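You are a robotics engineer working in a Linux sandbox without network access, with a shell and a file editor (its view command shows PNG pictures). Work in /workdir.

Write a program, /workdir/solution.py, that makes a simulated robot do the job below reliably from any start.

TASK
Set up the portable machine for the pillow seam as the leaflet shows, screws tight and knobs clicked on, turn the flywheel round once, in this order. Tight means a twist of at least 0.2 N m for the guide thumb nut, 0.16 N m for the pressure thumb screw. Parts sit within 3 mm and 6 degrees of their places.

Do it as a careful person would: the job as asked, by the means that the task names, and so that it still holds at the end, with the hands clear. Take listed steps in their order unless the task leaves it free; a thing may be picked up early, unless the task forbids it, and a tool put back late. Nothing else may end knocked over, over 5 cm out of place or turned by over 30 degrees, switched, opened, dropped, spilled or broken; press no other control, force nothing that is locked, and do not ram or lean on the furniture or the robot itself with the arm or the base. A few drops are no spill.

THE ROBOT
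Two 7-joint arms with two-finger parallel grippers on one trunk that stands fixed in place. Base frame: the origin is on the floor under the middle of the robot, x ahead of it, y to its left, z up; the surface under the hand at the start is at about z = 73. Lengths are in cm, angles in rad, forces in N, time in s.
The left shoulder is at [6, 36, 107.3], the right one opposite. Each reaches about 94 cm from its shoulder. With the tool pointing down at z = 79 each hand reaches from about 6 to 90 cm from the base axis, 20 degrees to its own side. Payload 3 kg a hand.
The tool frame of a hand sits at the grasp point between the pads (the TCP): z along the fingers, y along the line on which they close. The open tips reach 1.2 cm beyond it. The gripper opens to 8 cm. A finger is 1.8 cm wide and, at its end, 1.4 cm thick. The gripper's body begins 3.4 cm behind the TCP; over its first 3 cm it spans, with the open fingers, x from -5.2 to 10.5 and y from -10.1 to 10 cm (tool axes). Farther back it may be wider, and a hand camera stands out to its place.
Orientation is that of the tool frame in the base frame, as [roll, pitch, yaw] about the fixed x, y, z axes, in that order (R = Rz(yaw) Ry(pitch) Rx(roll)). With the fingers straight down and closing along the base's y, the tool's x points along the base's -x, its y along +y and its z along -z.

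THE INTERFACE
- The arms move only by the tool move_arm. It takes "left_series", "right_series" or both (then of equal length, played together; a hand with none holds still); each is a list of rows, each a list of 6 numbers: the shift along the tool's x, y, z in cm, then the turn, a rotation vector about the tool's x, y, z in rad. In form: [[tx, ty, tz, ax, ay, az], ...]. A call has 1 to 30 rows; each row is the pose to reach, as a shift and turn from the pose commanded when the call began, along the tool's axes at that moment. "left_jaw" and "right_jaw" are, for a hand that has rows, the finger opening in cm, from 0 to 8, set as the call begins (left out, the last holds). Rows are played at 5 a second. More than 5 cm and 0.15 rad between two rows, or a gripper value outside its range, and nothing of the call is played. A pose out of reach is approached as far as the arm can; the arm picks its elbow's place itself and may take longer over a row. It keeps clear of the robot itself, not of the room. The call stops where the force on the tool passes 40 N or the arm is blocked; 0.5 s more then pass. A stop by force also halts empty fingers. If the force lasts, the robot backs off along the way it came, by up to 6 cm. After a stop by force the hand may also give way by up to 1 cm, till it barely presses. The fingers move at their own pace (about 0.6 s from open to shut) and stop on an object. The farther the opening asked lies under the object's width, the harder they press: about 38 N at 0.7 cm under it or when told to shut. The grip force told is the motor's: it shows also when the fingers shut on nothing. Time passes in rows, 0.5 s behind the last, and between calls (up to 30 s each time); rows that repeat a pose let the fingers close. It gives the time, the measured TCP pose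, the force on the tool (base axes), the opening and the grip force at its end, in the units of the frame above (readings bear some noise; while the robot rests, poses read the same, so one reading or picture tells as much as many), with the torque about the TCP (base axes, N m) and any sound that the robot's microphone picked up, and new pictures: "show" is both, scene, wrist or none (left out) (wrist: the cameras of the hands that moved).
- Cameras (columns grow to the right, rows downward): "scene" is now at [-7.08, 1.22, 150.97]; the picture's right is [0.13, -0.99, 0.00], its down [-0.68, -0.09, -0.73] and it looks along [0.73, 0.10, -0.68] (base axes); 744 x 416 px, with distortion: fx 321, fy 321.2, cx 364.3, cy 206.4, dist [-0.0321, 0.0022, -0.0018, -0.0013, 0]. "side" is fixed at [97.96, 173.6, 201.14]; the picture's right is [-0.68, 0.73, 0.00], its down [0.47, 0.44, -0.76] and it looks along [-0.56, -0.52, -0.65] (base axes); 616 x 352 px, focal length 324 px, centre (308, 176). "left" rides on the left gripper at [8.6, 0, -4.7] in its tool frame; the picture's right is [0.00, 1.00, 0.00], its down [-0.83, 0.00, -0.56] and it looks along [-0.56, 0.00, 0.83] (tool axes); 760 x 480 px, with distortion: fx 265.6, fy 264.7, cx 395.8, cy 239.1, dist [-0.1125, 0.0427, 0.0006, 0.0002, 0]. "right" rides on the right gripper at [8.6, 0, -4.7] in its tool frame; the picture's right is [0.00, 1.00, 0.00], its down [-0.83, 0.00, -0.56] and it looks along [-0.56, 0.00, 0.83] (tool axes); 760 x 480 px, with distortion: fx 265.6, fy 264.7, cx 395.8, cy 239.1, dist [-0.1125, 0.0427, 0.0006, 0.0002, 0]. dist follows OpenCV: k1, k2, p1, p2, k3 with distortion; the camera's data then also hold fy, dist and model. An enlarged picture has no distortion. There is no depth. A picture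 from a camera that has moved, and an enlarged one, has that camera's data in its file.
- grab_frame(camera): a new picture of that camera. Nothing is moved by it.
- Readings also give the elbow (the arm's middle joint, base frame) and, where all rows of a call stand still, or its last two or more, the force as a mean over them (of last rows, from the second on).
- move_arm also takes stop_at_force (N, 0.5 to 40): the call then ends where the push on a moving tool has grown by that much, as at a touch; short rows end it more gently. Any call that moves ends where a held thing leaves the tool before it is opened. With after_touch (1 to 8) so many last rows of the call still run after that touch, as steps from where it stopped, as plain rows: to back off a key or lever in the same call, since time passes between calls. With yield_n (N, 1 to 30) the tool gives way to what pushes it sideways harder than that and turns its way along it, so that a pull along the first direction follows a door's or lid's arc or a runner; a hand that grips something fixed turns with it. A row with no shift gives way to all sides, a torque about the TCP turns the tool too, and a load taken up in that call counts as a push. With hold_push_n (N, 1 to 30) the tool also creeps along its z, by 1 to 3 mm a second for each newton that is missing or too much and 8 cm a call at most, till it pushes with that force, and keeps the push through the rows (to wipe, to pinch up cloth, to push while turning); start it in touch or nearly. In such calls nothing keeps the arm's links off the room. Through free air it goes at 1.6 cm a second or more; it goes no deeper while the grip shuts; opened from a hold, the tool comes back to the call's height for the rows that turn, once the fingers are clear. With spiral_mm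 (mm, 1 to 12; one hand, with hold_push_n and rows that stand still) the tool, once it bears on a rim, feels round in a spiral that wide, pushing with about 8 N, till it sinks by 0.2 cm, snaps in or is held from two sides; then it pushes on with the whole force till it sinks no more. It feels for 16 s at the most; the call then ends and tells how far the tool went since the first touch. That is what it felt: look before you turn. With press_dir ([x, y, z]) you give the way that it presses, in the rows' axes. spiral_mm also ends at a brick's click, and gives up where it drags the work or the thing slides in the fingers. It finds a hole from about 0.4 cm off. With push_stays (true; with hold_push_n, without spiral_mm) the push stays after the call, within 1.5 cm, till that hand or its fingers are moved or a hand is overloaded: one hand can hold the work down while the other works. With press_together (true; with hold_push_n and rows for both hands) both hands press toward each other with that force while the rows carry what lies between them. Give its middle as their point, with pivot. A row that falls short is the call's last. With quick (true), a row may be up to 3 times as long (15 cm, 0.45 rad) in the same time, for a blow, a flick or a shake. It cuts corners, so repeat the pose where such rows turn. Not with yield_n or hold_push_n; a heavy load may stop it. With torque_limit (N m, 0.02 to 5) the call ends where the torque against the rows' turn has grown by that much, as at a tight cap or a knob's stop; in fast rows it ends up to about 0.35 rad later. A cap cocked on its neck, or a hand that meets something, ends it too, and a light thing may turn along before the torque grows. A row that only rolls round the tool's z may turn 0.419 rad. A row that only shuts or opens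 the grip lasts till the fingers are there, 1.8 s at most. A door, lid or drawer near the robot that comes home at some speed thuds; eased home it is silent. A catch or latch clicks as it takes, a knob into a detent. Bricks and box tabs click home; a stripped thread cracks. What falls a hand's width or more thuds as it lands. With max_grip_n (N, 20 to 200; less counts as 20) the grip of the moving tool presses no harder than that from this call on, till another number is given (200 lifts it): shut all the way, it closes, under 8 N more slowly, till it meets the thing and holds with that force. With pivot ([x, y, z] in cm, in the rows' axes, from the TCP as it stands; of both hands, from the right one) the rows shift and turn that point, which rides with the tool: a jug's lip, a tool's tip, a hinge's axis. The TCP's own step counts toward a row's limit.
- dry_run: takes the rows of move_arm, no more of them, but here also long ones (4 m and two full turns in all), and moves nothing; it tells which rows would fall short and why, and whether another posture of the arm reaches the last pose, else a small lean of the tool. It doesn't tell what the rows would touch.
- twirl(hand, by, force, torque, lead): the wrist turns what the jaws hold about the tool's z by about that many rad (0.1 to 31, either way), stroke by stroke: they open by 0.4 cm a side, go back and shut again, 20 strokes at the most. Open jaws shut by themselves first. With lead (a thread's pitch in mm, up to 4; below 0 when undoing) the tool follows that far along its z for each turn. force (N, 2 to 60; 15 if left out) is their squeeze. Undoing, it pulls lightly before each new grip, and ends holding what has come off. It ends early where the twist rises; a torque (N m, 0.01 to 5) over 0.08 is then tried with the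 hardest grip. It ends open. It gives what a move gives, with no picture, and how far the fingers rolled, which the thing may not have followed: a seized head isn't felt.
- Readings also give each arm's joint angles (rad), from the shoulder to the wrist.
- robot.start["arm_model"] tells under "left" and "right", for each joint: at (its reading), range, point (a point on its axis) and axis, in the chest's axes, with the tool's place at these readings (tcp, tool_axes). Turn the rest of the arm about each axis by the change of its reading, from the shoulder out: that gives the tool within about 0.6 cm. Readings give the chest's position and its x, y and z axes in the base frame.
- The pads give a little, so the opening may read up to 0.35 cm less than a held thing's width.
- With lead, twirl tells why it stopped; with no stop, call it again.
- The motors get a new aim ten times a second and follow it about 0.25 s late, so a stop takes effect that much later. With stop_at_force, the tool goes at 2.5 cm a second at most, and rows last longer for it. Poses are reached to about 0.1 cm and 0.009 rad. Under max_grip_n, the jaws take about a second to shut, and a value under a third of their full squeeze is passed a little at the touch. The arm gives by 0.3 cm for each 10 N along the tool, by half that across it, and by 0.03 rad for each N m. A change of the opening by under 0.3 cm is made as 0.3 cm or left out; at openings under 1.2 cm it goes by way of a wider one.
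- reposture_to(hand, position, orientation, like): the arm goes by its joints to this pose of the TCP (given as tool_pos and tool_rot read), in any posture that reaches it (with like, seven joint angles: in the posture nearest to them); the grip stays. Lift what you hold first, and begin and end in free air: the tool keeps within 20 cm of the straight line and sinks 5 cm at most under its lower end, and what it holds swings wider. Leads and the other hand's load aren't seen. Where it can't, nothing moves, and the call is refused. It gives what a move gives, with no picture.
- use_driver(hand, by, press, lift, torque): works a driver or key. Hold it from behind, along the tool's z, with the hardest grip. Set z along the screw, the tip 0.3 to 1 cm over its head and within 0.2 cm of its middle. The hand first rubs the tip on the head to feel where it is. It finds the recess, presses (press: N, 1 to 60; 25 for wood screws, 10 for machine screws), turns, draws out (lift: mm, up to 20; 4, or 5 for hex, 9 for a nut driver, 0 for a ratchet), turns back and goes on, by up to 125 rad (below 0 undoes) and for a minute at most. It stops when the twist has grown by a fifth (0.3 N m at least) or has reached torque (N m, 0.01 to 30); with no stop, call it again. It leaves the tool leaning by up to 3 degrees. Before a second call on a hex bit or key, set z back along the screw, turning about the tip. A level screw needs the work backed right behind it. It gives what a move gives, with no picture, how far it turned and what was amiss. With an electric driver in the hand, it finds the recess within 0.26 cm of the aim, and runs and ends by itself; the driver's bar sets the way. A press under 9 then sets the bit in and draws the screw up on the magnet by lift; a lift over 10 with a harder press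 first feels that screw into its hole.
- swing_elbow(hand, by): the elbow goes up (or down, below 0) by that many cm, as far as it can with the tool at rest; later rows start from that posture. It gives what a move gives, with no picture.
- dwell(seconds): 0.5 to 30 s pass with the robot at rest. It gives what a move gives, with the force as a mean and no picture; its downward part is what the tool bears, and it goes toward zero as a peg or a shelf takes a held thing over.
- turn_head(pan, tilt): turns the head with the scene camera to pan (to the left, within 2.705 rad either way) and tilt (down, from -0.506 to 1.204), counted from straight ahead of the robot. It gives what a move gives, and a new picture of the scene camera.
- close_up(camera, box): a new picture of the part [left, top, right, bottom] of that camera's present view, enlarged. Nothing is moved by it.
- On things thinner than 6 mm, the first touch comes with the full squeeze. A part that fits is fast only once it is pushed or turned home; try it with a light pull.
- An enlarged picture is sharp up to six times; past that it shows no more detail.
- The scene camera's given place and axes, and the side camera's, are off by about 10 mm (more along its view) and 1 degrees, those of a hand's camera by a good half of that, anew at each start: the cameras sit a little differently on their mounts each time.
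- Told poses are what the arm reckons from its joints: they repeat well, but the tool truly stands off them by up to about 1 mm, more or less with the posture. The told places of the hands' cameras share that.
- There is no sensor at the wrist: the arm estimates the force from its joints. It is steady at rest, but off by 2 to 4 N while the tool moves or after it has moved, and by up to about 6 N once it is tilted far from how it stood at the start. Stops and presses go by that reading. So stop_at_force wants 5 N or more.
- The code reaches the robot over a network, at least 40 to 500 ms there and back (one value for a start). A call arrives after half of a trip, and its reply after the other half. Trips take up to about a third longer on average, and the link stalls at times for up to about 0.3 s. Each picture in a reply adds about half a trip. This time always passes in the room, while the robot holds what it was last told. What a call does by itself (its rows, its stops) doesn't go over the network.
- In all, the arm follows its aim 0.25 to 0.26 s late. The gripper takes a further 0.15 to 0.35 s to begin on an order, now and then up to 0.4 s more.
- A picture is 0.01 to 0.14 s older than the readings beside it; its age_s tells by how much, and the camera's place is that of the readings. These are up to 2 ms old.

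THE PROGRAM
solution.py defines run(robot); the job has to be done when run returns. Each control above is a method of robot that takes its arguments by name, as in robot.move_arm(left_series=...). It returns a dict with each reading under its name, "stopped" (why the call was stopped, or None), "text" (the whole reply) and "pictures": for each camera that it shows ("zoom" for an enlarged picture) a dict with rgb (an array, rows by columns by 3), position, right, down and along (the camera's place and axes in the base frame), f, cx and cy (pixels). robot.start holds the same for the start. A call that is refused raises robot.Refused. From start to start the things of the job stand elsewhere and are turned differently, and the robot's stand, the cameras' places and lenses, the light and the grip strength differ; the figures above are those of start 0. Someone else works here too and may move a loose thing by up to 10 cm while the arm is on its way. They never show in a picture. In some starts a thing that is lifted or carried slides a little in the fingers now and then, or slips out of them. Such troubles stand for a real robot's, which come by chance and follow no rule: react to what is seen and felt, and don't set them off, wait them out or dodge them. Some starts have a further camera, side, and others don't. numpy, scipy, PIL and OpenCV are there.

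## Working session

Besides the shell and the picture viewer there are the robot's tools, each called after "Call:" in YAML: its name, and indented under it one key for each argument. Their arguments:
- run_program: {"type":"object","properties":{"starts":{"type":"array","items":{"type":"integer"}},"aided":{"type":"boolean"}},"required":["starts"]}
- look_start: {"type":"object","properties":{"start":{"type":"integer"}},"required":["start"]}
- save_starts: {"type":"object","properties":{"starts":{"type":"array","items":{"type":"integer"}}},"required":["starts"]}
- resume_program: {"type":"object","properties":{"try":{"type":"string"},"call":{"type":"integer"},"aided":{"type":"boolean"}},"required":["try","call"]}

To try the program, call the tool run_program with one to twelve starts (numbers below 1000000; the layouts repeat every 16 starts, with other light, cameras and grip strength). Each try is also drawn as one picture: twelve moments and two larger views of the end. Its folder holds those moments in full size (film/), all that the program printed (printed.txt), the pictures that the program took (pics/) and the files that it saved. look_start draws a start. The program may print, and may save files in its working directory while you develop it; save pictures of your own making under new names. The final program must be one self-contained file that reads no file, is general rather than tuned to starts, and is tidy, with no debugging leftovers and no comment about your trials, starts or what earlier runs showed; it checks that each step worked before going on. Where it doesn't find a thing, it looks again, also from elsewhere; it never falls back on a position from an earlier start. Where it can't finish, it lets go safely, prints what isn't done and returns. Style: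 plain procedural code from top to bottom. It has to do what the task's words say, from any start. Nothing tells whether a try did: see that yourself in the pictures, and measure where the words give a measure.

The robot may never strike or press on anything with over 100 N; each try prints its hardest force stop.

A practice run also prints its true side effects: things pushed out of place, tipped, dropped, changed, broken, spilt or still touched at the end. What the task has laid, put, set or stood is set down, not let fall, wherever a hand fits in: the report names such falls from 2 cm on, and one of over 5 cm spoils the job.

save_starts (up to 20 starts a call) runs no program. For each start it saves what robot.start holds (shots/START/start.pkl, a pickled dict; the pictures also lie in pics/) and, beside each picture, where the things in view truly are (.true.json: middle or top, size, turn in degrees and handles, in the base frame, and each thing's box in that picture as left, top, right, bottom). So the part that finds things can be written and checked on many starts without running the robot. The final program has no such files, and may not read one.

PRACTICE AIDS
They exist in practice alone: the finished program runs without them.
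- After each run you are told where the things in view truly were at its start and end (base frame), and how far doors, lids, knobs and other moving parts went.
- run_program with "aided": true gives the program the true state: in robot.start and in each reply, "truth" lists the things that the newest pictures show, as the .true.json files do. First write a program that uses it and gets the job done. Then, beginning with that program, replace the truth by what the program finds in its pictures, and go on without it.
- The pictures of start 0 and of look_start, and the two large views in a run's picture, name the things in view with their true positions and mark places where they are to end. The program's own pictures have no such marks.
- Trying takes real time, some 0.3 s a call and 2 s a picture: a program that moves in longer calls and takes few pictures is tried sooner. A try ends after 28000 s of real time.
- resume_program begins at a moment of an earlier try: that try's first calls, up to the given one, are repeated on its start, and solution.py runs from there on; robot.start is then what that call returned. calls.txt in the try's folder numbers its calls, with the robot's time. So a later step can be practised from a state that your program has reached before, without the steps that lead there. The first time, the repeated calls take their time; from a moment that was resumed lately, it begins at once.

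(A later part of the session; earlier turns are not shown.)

Call:
run_program:
  starts: [164,165,166,167,168,169,170,171,172,173]
  aided: true

```text
start 164: the program ran to its end; ended at 2218 s after 968 calls; force stops 0; side effects: none; picture: runs/044_start164/film.png
truly, at the start (base frame, cm): portable machine middle [65.2, 13.9, 84.2], turned 44.0 degrees; bobbin case middle [51.8, 38.0, 74.4], turned -90.0 degrees; wound bobbin middle [52.8, 43.2, 74.3], turned 88.0 degrees; throat plate middle [61.3, 38.5, 74.7], turned -90.0 degrees; bobbin cover middle [51.8, 49.7, 74.5], turned -90.0 degrees; half-inch edge guide middle [72.6, 39.0, 74.3], turned -90.0 degrees; bed extension middle [69.2, 49.0, 75.6], turned -90.0 degrees; spool felt middle [66.8, -18.5, 74.7], turned -90.0 degrees; top spool middle [59.6, -24.2, 75.9], turned 138.0 degrees; spare bobbin middle [49.1, -27.1, 74.3], turned -165.0 degrees; guide thumb nut middle [57.2, 46.9, 74.4], turned 113.0 degrees; pressure thumb screw middle [80.9, -8.6, 73.8], turned -27.0 degrees; tension knob middle [53.2, -21.8, 74.5], turned -146.0 degrees; width knob middle [81.4, -26.3, 73.8], turned -113.0 degrees; spool holder pin middle [66.6, -22.9, 74.5], turned 117.0 degrees; spool cap middle [59.1, -16.4, 74.3], turned 105.0 degrees
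truly, at the end (base frame, cm): portable machine middle [66.1, 13.1, 84.2], turned -106.0 degrees; bobbin case middle [65.7, 23.1, 77.5], turned -76.0 degrees; throat plate middle [67.2, 22.6, 78.4], turned -106.0 degrees; bobbin cover middle [65.6, 23.0, 79.0], turned -106.0 degrees; half-inch edge guide middle [64.9, 18.8, 78.8], turned -103.0 degrees; bed extension middle [70.5, 28.2, 76.3], turned -107.0 degrees; spool felt middle [65.5, 4.7, 94.8], turned -106.0 degrees; top spool middle [65.5, 4.6, 97.2], turned 151.0 degrees; spare bobbin middle [63.8, -1.5, 94.4], turned -76.0 degrees; guide thumb nut middle [62.3, 17.7, 79.9], turned 117.0 degrees; pressure thumb screw middle [70.7, 22.1, 94.4], turned -90.0 degrees; tension knob middle [69.1, 16.5, 94.3], turned -119.0 degrees; width knob middle [67.4, 10.8, 94.3], turned -69.0 degrees; spool holder pin middle [65.6, 4.6, 96.9], turned 169.0 degrees; spool cap middle [65.6, 4.6, 100.1], turned 43.0 degrees; flywheel middle [62.5, -5.8, 89.8], turned to 371.8 degrees (shut 0.0, open 360.0)
truly, parts that move: flywheel turns from 0 (shut) to 360 (open) degrees: 371.8 at the start, 371.8 to 371.8 on the way, 371.8 at the end
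nut: stopped in row 4 (left hand): the held thing left the tool
pin: the pin is not where it was
The machine is set up and its flywheel turned round once.

start 165: the program ran to its end; ended at 1959 s after 932 calls; force stops 0; side effects: none; picture: runs/044_start165/film.png
truly, at the start (base frame, cm): portable machine middle [73.2, 8.2, 84.2], turned -88.0 degrees; bobbin case middle [55.4, 35.7, 74.4], turned -136.0 degrees; wound bobbin middle [65.1, 38.6, 74.3], turned 174.0 degrees; throat plate middle [66.3, 33.5, 74.7], turned -90.0 degrees; bobbin cover middle [54.8, 44.8, 74.5], turned -173.0 degrees; half-inch edge guide middle [78.2, 34.4, 74.3], turned -150.0 degrees; bed extension middle [74.2, 44.0, 75.6], turned -90.0 degrees; spool felt middle [71.8, -23.5, 74.7], turned -90.0 degrees; top spool middle [61.1, -32.9, 75.9], turned 126.0 degrees; spare bobbin middle [55.0, -34.2, 74.3], turned -105.0 degrees; guide thumb nut middle [62.5, 43.5, 74.4], turned -90.0 degrees; pressure thumb screw middle [85.0, -19.9, 73.8], turned 141.0 degrees; tension knob middle [70.4, -14.5, 73.8], turned 140.0 degrees; width knob middle [85.1, -33.2, 73.8], turned -107.0 degrees; spool holder pin middle [75.6, -30.4, 74.5], turned -65.0 degrees; spool cap middle [57.6, -11.9, 73.6], turned 128.0 degrees
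truly, at the end (base frame, cm): portable machine middle [70.6, 8.0, 84.2], turned -80.0 degrees; bobbin case middle [65.8, 16.6, 77.5], turned -111.0 degrees; throat plate middle [67.4, 17.0, 78.4], turned -80.0 degrees; bobbin cover middle [65.7, 16.6, 79.0], turned -81.0 degrees; half-inch edge guide middle [67.1, 12.4, 78.8], turned -81.0 degrees; bed extension middle [68.0, 23.5, 76.3], turned -81.0 degrees; spool felt middle [73.8, 0.1, 94.8], turned -111.0 degrees; top spool middle [73.8, 0.1, 97.2], turned 150.0 degrees; spare bobbin middle [74.9, -6.2, 94.4], turned -141.0 degrees; guide thumb nut middle [65.2, 10.5, 79.9], turned -59.0 degrees; pressure thumb screw middle [70.8, 18.1, 94.4], turned 117.0 degrees; tension knob middle [71.7, 12.4, 94.3], turned 135.0 degrees; width knob middle [72.7, 6.5, 94.3], turned -67.0 degrees; spool holder pin middle [73.8, 0.1, 97.0], turned -169.0 degrees; spool cap middle [73.8, 0.1, 100.2], turned 123.0 degrees; flywheel middle [75.6, -10.6, 89.8], turned to 369.9 degrees (shut 0.0, open 360.0)
truly, parts that move: flywheel turns from 0 (shut) to 360 (open) degrees: 369.9 at the start, 369.9 to 369.9 on the way, 369.9 at the end
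The machine is set up and its flywheel turned round once.

start 166: the simulator could not run this start; take another

start 167: the program ran to its end; ended at 1864 s after 966 calls; force stops 0; side effects: none; picture: runs/044_start167/film.png
truly, at the start (base frame, cm): portable machine middle [59.5, 9.0, 84.2], turned -167.0 degrees; bobbin case middle [46.8, 38.0, 74.4], turned -90.0 degrees; wound bobbin middle [46.8, 44.0, 74.3], turned -90.0 degrees; throat plate middle [56.3, 38.5, 74.7], turned -90.0 degrees; bobbin cover middle [46.8, 49.7, 74.5], turned -90.0 degrees; half-inch edge guide middle [67.6, 39.0, 74.3], turned -90.0 degrees; bed extension middle [64.2, 49.0, 75.6], turned -90.0 degrees; spool felt middle [61.8, -18.5, 74.7], turned -90.0 degrees; top spool middle [59.2, -26.6, 75.9], turned 89.0 degrees; spare bobbin middle [58.5, -33.1, 73.6], turned -94.0 degrees; guide thumb nut middle [53.2, 45.3, 74.4], turned -54.0 degrees; pressure thumb screw middle [76.2, -26.8, 73.8], turned -140.0 degrees; tension knob middle [58.0, -8.0, 73.8], turned 0.0 degrees; width knob middle [71.1, -20.5, 74.5], turned 149.0 degrees; spool holder pin middle [63.7, -26.3, 74.5], turned 144.0 degrees; spool cap middle [47.8, -19.7, 74.3], turned -62.0 degrees
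truly, at the end (base frame, cm): portable machine middle [73.0, 11.0, 84.2], turned -91.0 degrees; bobbin case middle [69.8, 20.3, 77.5], turned -136.0 degrees; throat plate middle [71.5, 20.3, 78.4], turned -91.0 degrees; bobbin cover middle [69.8, 20.3, 79.0], turned -90.0 degrees; half-inch edge guide middle [70.3, 15.9, 78.8], turned -90.0 degrees; bed extension middle [52.2, 11.8, 74.9], turned 179.0 degrees; spool felt middle [61.8, -18.5, 74.7], turned -90.0 degrees; top spool middle [59.2, -26.6, 75.9], turned 89.0 degrees; spare bobbin middle [58.5, -33.1, 73.6], turned -94.0 degrees; guide thumb nut middle [68.2, 14.3, 79.9], turned -70.0 degrees; pressure thumb screw middle [76.2, -26.8, 73.8], turned -140.0 degrees; tension knob middle [58.0, -8.0, 73.8], turned 0.0 degrees; width knob middle [71.1, -20.5, 74.5], turned 149.0 degrees; spool holder pin middle [63.7, -26.3, 74.5], turned 144.0 degrees; spool cap middle [47.8, -19.7, 74.3], turned -62.0 degrees; flywheel middle [74.7, -8.3, 89.8], turned to 0.0 degrees (shut 0.0, open 360.0)
truly, parts that move: flywheel turns from 0 (shut) to 360 (open) degrees: 0 at the start, 0 to 0 on the way, 0 at the end
extension: the extension has turned in the fingers
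extension: the extension has turned in the fingers
extension: the extension has turned in the fingers
extension: the extension has turned in the fingers
extension: the extension has turned in the fingers
extension: the extension has turned in the fingers
extension: the extension has turned in the fingers
extension: the extension has turned in the fingers
extension: the extension has turned in the fingers
extension: the extension has turned in the fingers
Not done: extension, width knob, tension knob, screw, spare bobbin, pin, felt, spool, cap, flywheel.

start 168: the program ran to its end; ended at 2218 s after 1080 calls; force stops 0; side effects: none; picture: runs/044_start168/film.png
truly, at the start (base frame, cm): portable machine middle [69.7, 0.1, 84.2], turned -126.0 degrees; bobbin case middle [56.8, 28.0, 74.4], turned -90.0 degrees; wound bobbin middle [56.8, 34.0, 74.3], turned -90.0 degrees; throat plate middle [66.3, 28.5, 74.7], turned -90.0 degrees; bobbin cover middle [56.8, 39.7, 74.5], turned -90.0 degrees; half-inch edge guide middle [77.6, 29.0, 74.3], turned -90.0 degrees; bed extension middle [74.2, 39.0, 75.6], turned -90.0 degrees; spool felt middle [71.8, -28.5, 74.7], turned -90.0 degrees; top spool middle [58.9, -34.8, 75.9], turned 42.0 degrees; spare bobbin middle [58.7, -42.7, 73.6], turned -107.0 degrees; guide thumb nut middle [62.5, 38.5, 74.4], turned -90.0 degrees; pressure thumb screw middle [79.2, -36.5, 74.5], turned -90.0 degrees; tension knob middle [70.1, -22.3, 73.8], turned 99.0 degrees; width knob middle [86.0, -29.1, 73.8], turned 111.0 degrees; spool holder pin middle [75.3, -33.8, 74.5], turned 49.0 degrees; spool cap middle [63.8, -29.7, 74.3], turned -160.0 degrees
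truly, at the end (base frame, cm): portable machine middle [70.4, 4.0, 84.2], turned -90.0 degrees; bobbin case middle [67.1, 13.3, 77.5], turned -135.0 degrees; throat plate middle [68.7, 13.3, 78.4], turned -90.0 degrees; bobbin cover middle [67.1, 13.2, 79.0], turned -90.0 degrees; half-inch edge guide middle [67.8, 8.9, 78.8], turned -90.0 degrees; bed extension middle [70.3, 19.6, 76.3], turned -90.0 degrees; spool felt middle [72.4, -4.2, 94.8], turned 93.0 degrees; top spool middle [72.4, -4.3, 97.2], turned 69.0 degrees; spare bobbin middle [72.5, -10.7, 94.4], turned 118.0 degrees; guide thumb nut middle [65.5, 7.2, 79.9], turned -61.0 degrees; pressure thumb screw middle [72.3, 13.9, 94.4], turned -27.0 degrees; tension knob middle [72.3, 8.1, 94.3], turned 42.0 degrees; width knob middle [72.4, 2.1, 94.3], turned 127.0 degrees; spool holder pin middle [72.4, -4.3, 97.0], turned 93.0 degrees; spool cap middle [72.4, -4.3, 100.2], turned -133.0 degrees; flywheel middle [72.5, -15.2, 89.8], turned to 371.5 degrees (shut 0.0, open 360.0)
truly, parts that move: flywheel turns from 0 (shut) to 360 (open) degrees: 371.5 at the start, 371.5 to 371.5 on the way, 371.5 at the end
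felt: the felt does not go home
The machine is set up and its flywheel turned round once.

start 169: the program ran to its end; ended at 2389 s after 1020 calls; force stops 0; side effects: none; picture: runs/044_start169/film.png
truly, at the start (base frame, cm): portable machine middle [77.0, 11.1, 84.2], turned 171.0 degrees; bobbin case middle [60.9, 32.9, 74.4], turned -89.0 degrees; wound bobbin middle [62.0, 39.1, 74.3], turned 85.0 degrees; throat plate middle [70.4, 33.6, 74.7], turned -89.0 degrees; bobbin cover middle [60.6, 44.5, 74.5], turned -89.0 degrees; half-inch edge guide middle [81.7, 34.3, 74.3], turned -89.0 degrees; bed extension middle [78.0, 44.3, 75.6], turned -89.0 degrees; spool felt middle [76.8, -23.5, 74.7], turned -90.0 degrees; top spool middle [69.2, -31.5, 75.9], turned -90.0 degrees; spare bobbin middle [61.8, -31.5, 74.3], turned -90.0 degrees; guide thumb nut middle [66.3, 43.5, 74.4], turned -89.0 degrees; pressure thumb screw middle [83.6, -26.4, 74.5], turned -165.0 degrees; tension knob middle [58.7, -13.1, 73.8], turned -95.0 degrees; width knob middle [90.7, -18.8, 73.8], turned -50.0 degrees; spool holder pin middle [74.9, -28.9, 74.5], turned 9.0 degrees; spool cap middle [75.5, -15.0, 73.6], turned -92.0 degrees
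truly, at the end (base frame, cm): portable machine middle [70.3, 7.8, 84.2], turned -109.0 degrees; throat plate middle [71.9, 17.1, 78.4], turned -109.0 degrees; bobbin cover middle [70.3, 17.6, 79.0], turned -109.0 degrees; half-inch edge guide middle [69.5, 13.4, 78.8], turned -109.0 degrees; bed extension middle [75.4, 22.7, 76.3], turned -109.0 degrees; spool felt middle [69.4, -0.6, 94.8], turned -49.0 degrees; top spool middle [69.4, -0.6, 97.2], turned -64.0 degrees; spare bobbin middle [67.3, -6.7, 94.4], turned -49.0 degrees; guide thumb nut middle [66.8, 12.5, 79.9], turned 109.0 degrees; pressure thumb screw middle [75.4, 16.5, 94.4], turned 142.0 degrees; tension knob middle [73.5, 11.1, 94.3], turned -91.0 degrees; width knob middle [71.5, 5.4, 94.3], turned -118.0 degrees; spool holder pin middle [69.4, -0.7, 96.9], turned 131.0 degrees; spool cap middle [69.4, -0.7, 100.1], turned 162.0 degrees; flywheel middle [65.9, -11.0, 89.8], turned to 371.7 degrees (shut 0.0, open 360.0)
truly, parts that move: flywheel turns from 0 (shut) to 360 (open) degrees: 371.7 at the start, 371.7 to 371.7 on the way, 371.7 at the end
nut: stopped in row 5 (left hand): the held thing left the tool
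extension: stopped in row 6 (left hand): the held thing left the tool
screw: stopped in row 10 (right hand): the held thing left the tool
The machine is set up and its flywheel turned round once.

start 170: the program ran to its end; ended at 2233 s after 990 calls; force stops 0; side effects: none; picture: runs/044_start170/film.png
truly, at the start (base frame, cm): portable machine middle [59.0, 1.3, 84.2], turned -8.0 degrees; bobbin case middle [46.8, 28.0, 74.4], turned -90.0 degrees; wound bobbin middle [50.1, 34.5, 74.3], turned -108.0 degrees; throat plate middle [56.3, 28.5, 74.7], turned -90.0 degrees; bobbin cover middle [46.8, 39.7, 74.5], turned -90.0 degrees; half-inch edge guide middle [81.6, 19.9, 73.6], turned -67.0 degrees; bed extension middle [64.2, 39.0, 75.6], turned -90.0 degrees; spool felt middle [63.3, -29.2, 74.7], turned -91.0 degrees; top spool middle [53.1, -38.6, 75.9], turned 126.0 degrees; spare bobbin middle [48.1, -37.0, 74.3], turned -91.0 degrees; guide thumb nut middle [52.5, 38.5, 74.4], turned -90.0 degrees; pressure thumb screw middle [76.5, -38.0, 73.8], turned 163.0 degrees; tension knob middle [47.9, -21.6, 73.8], turned -9.0 degrees; width knob middle [74.3, -20.3, 73.8], turned -58.0 degrees; spool holder pin middle [62.3, -38.6, 74.5], turned -82.0 degrees; spool cap middle [48.6, -16.0, 73.6], turned 37.0 degrees
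truly, at the end (base frame, cm): portable machine middle [64.1, 1.8, 84.2], turned -99.0 degrees; bobbin case middle [62.3, 11.6, 77.5], turned -144.0 degrees; throat plate middle [64.0, 11.2, 78.4], turned -99.0 degrees; bobbin cover middle [62.3, 11.4, 79.0], turned -99.0 degrees; half-inch edge guide middle [62.1, 7.1, 78.8], turned -97.0 degrees; bed extension middle [66.5, 17.3, 76.3], turned -98.0 degrees; spool felt middle [64.6, -6.6, 94.8], turned 3.0 degrees; top spool middle [64.6, -6.7, 97.2], turned 138.0 degrees; spare bobbin middle [63.6, -13.0, 94.4], turned -145.0 degrees; guide thumb nut middle [59.7, 5.8, 79.9], turned -40.0 degrees; pressure thumb screw middle [67.5, 11.3, 94.4], turned -157.0 degrees; tension knob middle [66.6, 5.5, 94.3], turned -37.0 degrees; width knob middle [65.6, -0.4, 94.3], turned -8.0 degrees; spool holder pin middle [64.7, -6.7, 97.0], turned 157.0 degrees; spool cap middle [64.7, -6.7, 100.2], turned 1.0 degrees; flywheel middle [63.0, -17.5, 89.8], turned to 371.9 degrees (shut 0.0, open 360.0)
truly, parts that move: flywheel turns from 0 (shut) to 360 (open) degrees: 371.9 at the start, 371.9 to 371.9 on the way, 371.9 at the end
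guide: stopped in row 6 (left hand): the held thing left the tool
felt: stopped in row 22 (right hand): the held thing left the tool
The machine is set up and its flywheel turned round once.

start 171: the program ran to its end; ended at 2138 s after 895 calls; force stops 0; side effects: none; picture: runs/044_start171/film.png
truly, at the start (base frame, cm): portable machine middle [67.6, 7.0, 84.2], turned -86.0 degrees; bobbin case middle [52.7, 34.6, 74.4], turned 8.0 degrees; wound bobbin middle [46.6, 27.7, 73.6], turned -107.0 degrees; throat plate middle [61.3, 33.5, 74.7], turned -90.0 degrees; bobbin cover middle [51.8, 44.7, 74.5], turned -90.0 degrees; half-inch edge guide middle [72.6, 34.0, 74.3], turned -90.0 degrees; bed extension middle [70.2, 42.8, 75.6], turned -87.0 degrees; spool felt middle [66.8, -23.5, 74.7], turned -90.0 degrees; top spool middle [56.0, -30.2, 75.9], turned 179.0 degrees; spare bobbin middle [64.8, -32.9, 74.3], turned 6.0 degrees; guide thumb nut middle [52.6, 39.5, 74.4], turned 92.0 degrees; pressure thumb screw middle [71.1, -29.5, 74.5], turned -125.0 degrees; tension knob middle [55.1, -12.5, 73.8], turned 167.0 degrees; width knob middle [82.6, -24.3, 73.8], turned 21.0 degrees; spool holder pin middle [72.7, -34.5, 74.5], turned -174.0 degrees; spool cap middle [51.7, -23.6, 74.3], turned -54.0 degrees
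truly, at the end (base frame, cm): portable machine middle [72.0, 8.1, 84.2], turned -79.0 degrees; throat plate middle [68.7, 17.0, 78.4], turned -79.0 degrees; bobbin cover middle [67.1, 16.7, 79.0], turned -79.0 degrees; half-inch edge guide middle [68.4, 12.5, 78.8], turned -79.0 degrees; bed extension middle [69.0, 23.6, 76.3], turned -80.0 degrees; spool felt middle [75.4, 0.3, 94.8], turned 71.0 degrees; top spool middle [75.3, 0.3, 97.2], turned -154.0 degrees; spare bobbin middle [76.6, -5.9, 94.4], turned 47.0 degrees; guide thumb nut middle [66.6, 10.5, 79.9], turned 101.0 degrees; pressure thumb screw middle [72.0, 18.2, 94.4], turned -64.0 degrees; tension knob middle [73.1, 12.5, 94.3], turned -153.0 degrees; width knob middle [74.2, 6.6, 94.3], turned 59.0 degrees; spool holder pin middle [75.4, 0.3, 97.0], turned -148.0 degrees; spool cap middle [75.3, 0.3, 100.2], turned -27.0 degrees; flywheel middle [77.5, -10.4, 89.8], turned to 371.7 degrees (shut 0.0, open 360.0); thread parts tray middle [63.1, -27.4, 74.0], turned -90.0 degrees
truly, parts that move: flywheel turns from 0 (shut) to 360 (open) degrees: 371.7 at the start, 371.7 to 371.7 on the way, 371.7 at the end
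The machine is set up and its flywheel turned round once.

start 172: the program ran to its end; ended at 2673 s after 1500 calls; force stops 0; side effects: none; picture: runs/044_start172/film.png
truly, at the start (base frame, cm): portable machine middle [64.7, 17.9, 84.2], turned 147.0 degrees; bobbin case middle [51.3, 43.1, 74.4], turned -89.0 degrees; wound bobbin middle [62.5, 49.2, 74.3], turned 32.0 degrees; throat plate middle [60.8, 43.8, 74.7], turned -89.0 degrees; bobbin cover middle [51.0, 54.8, 74.5], turned -89.0 degrees; half-inch edge guide middle [72.1, 44.5, 74.3], turned -89.0 degrees; bed extension middle [68.4, 54.5, 75.6], turned -89.0 degrees; spool felt middle [66.8, -13.5, 74.7], turned -90.0 degrees; top spool middle [57.6, -19.0, 75.9], turned 28.0 degrees; spare bobbin middle [69.2, -22.4, 74.3], turned -7.0 degrees; guide thumb nut middle [56.8, 53.7, 74.4], turned -89.0 degrees; pressure thumb screw middle [74.2, -21.5, 74.5], turned -90.0 degrees; tension knob middle [52.0, -16.6, 74.5], turned 139.0 degrees; width knob middle [79.8, -5.9, 73.8], turned 112.0 degrees; spool holder pin middle [62.9, -19.0, 74.5], turned 3.0 degrees; spool cap middle [47.1, -4.3, 73.6], turned -118.0 degrees
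truly, at the end (base frame, cm): portable machine middle [66.2, 19.2, 84.2], turned -88.0 degrees; throat plate middle [64.4, 28.5, 78.4], turned -88.0 degrees; bobbin cover middle [62.7, 28.3, 79.0], turned -88.0 degrees; half-inch edge guide middle [63.3, 24.2, 78.8], turned -85.0 degrees; bed extension middle [65.7, 34.9, 76.3], turned -88.0 degrees; spool felt middle [66.8, -13.5, 74.7], turned -90.0 degrees; top spool middle [57.6, -19.0, 75.9], turned 28.0 degrees; spare bobbin middle [69.2, -22.4, 74.3], turned -7.0 degrees; guide thumb nut middle [61.2, 22.3, 79.9], turned -44.0 degrees; pressure thumb screw middle [15.9, 5.1, 5.9], turned 119.0 degrees; tension knob middle [68.0, 23.3, 94.3], turned 172.0 degrees; width knob middle [68.2, 17.3, 94.3], turned 84.0 degrees; spool holder pin middle [62.9, -19.2, 74.5], turned -54.0 degrees; spool cap middle [47.0, -4.1, 73.6], turned -114.0 degrees; flywheel middle [68.7, 0.0, 89.8], turned to -0.0 degrees (shut 0.0, open 360.0)
truly, parts that move: flywheel turns from 0 (shut) to 360 (open) degrees: -0 at the start, -0 to -0 on the way, -0 at the end
case: the case is not where it was
screw: stopped in row 18 (left hand): the held thing left the tool
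screw: the screw is not where it was
screw: stopped in row 23 (right hand): the held thing left the tool
screw: the screw is nowhere to be seen
screw: the screw is not where it was
screw: the screw is nowhere to be seen
screw: the screw is nowhere to be seen
screw: the screw is not where it was
screw: the screw is nowhere to be seen
screw: the screw is not where it was
Not done: screw, spare bobbin, pin, felt, spool, cap, flywheel.

start 173: the program ran to its end; ended at 2293 s after 923 calls; force stops 0; side effects: none; picture: runs/044_start173/film.png
truly, at the start (base frame, cm): portable machine middle [53.3, -4.9, 84.2], turned 128.0 degrees; bobbin case middle [41.9, 21.2, 74.4], turned -105.0 degrees; wound bobbin middle [46.8, 16.1, 73.6], turned -7.0 degrees; throat plate middle [51.3, 23.5, 74.7], turned -90.0 degrees; bobbin cover middle [48.6, 30.3, 74.5], turned -100.0 degrees; half-inch edge guide middle [65.3, 24.9, 74.3], turned -46.0 degrees; bed extension middle [59.2, 34.0, 75.6], turned -90.0 degrees; spool felt middle [56.8, -33.5, 74.7], turned -90.0 degrees; top spool middle [50.3, -44.2, 75.9], turned 86.0 degrees; spare bobbin middle [36.1, -40.0, 73.6], turned -92.0 degrees; guide thumb nut middle [42.1, 29.5, 74.4], turned 128.0 degrees; pressure thumb screw middle [71.5, -30.7, 73.8], turned -146.0 degrees; tension knob middle [41.8, -33.5, 74.5], turned -90.0 degrees; width knob middle [64.8, -31.6, 74.5], turned -10.0 degrees; spool holder pin middle [41.8, -41.8, 74.5], turned 104.0 degrees; spool cap middle [51.8, -34.8, 74.3], turned -13.0 degrees
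truly, at the end (base frame, cm): portable machine middle [62.3, -1.7, 84.2], turned -98.0 degrees; bobbin case middle [60.4, 8.1, 77.5], turned 125.0 degrees; wound bobbin middle [60.4, 8.2, 77.6], turned -106.0 degrees; throat plate middle [62.1, 7.8, 78.4], turned -98.0 degrees; bobbin cover middle [60.3, 8.0, 79.0], turned -98.0 degrees; half-inch edge guide middle [60.3, 3.7, 78.8], turned -94.0 degrees; bed extension middle [64.5, 13.8, 76.3], turned 82.0 degrees; spool felt middle [63.1, -10.1, 94.8], turned -53.0 degrees; top spool middle [63.0, -10.1, 97.2], turned 133.0 degrees; spare bobbin middle [62.1, -16.5, 94.4], turned 35.0 degrees; guide thumb nut middle [57.9, 2.3, 79.9], turned 52.0 degrees; pressure thumb screw middle [65.6, 7.9, 94.4], turned 14.0 degrees; tension knob middle [64.8, 2.1, 94.3], turned -53.0 degrees; width knob middle [63.9, -3.8, 94.3], turned -38.0 degrees; spool holder pin middle [63.1, -10.2, 96.9], turned -54.0 degrees; spool cap middle [63.1, -10.2, 100.1], turned 9.0 degrees
pin: stopped in row 9 (right hand): the held thing left the tool
The machine is set up and its flywheel turned round once.
```

```bash
cd /workdir && python3 dev/drops.py 044 all 2>&1 | tail -60
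```

```text
bobbin seat
plate seat
cover mv seat
guide mv X263(left the tool) mv seat
nut seat
extension seat
width knob mv seat
tension knob seat
screw seat
spare bobbin seat
pin mv seat
felt seat X828(left the tool) seat
spool seat
cap seat
flywheel 
-- 044_start171
case seat
bobbin seat
plate seat
cover seat
guide mv seat
nut seat
extension seat
width knob seat
tension knob seat
screw mv seat
spare bobbin seat
pin mv seat
felt seat
spool seat
cap seat
flywheel 
-- 044_start172
case mv seat X121(where it was) seat
bobbin mv seat
plate mv seat
cover seat
guide mv seat
nut seat M405 M407 M509 M510
extension seat
width knob mv seat
tension knob mv seat
screw mv seat X809(left the tool) f827(0.66) f843(0.76) over X847(where it was) over X881(left the tool) f899(0.42) f907(0.35) f915(0.24) f987(0.39) X987(to be seen) f1059(0.59) clear X1062(where it was) f0 f0 f1095(0.04) f1167(0.37) X1167(to be seen) f1239(0.37) X1239(to be seen) f1311(0.64) clear X1314(where it was) f1331(0.39) f0 f
-- 044_start173
case seat
bobbin seat
plate seat
cover seat
guide seat
nut seat M312 M314 M317 M318 M329 M330 M336 M337
extension seat
width knob seat
tension knob seat
screw mv seat
spare bobbin seat
pin mv X708(left the tool) mv seat
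felt seat
spool seat
cap seat
flywheel 
```

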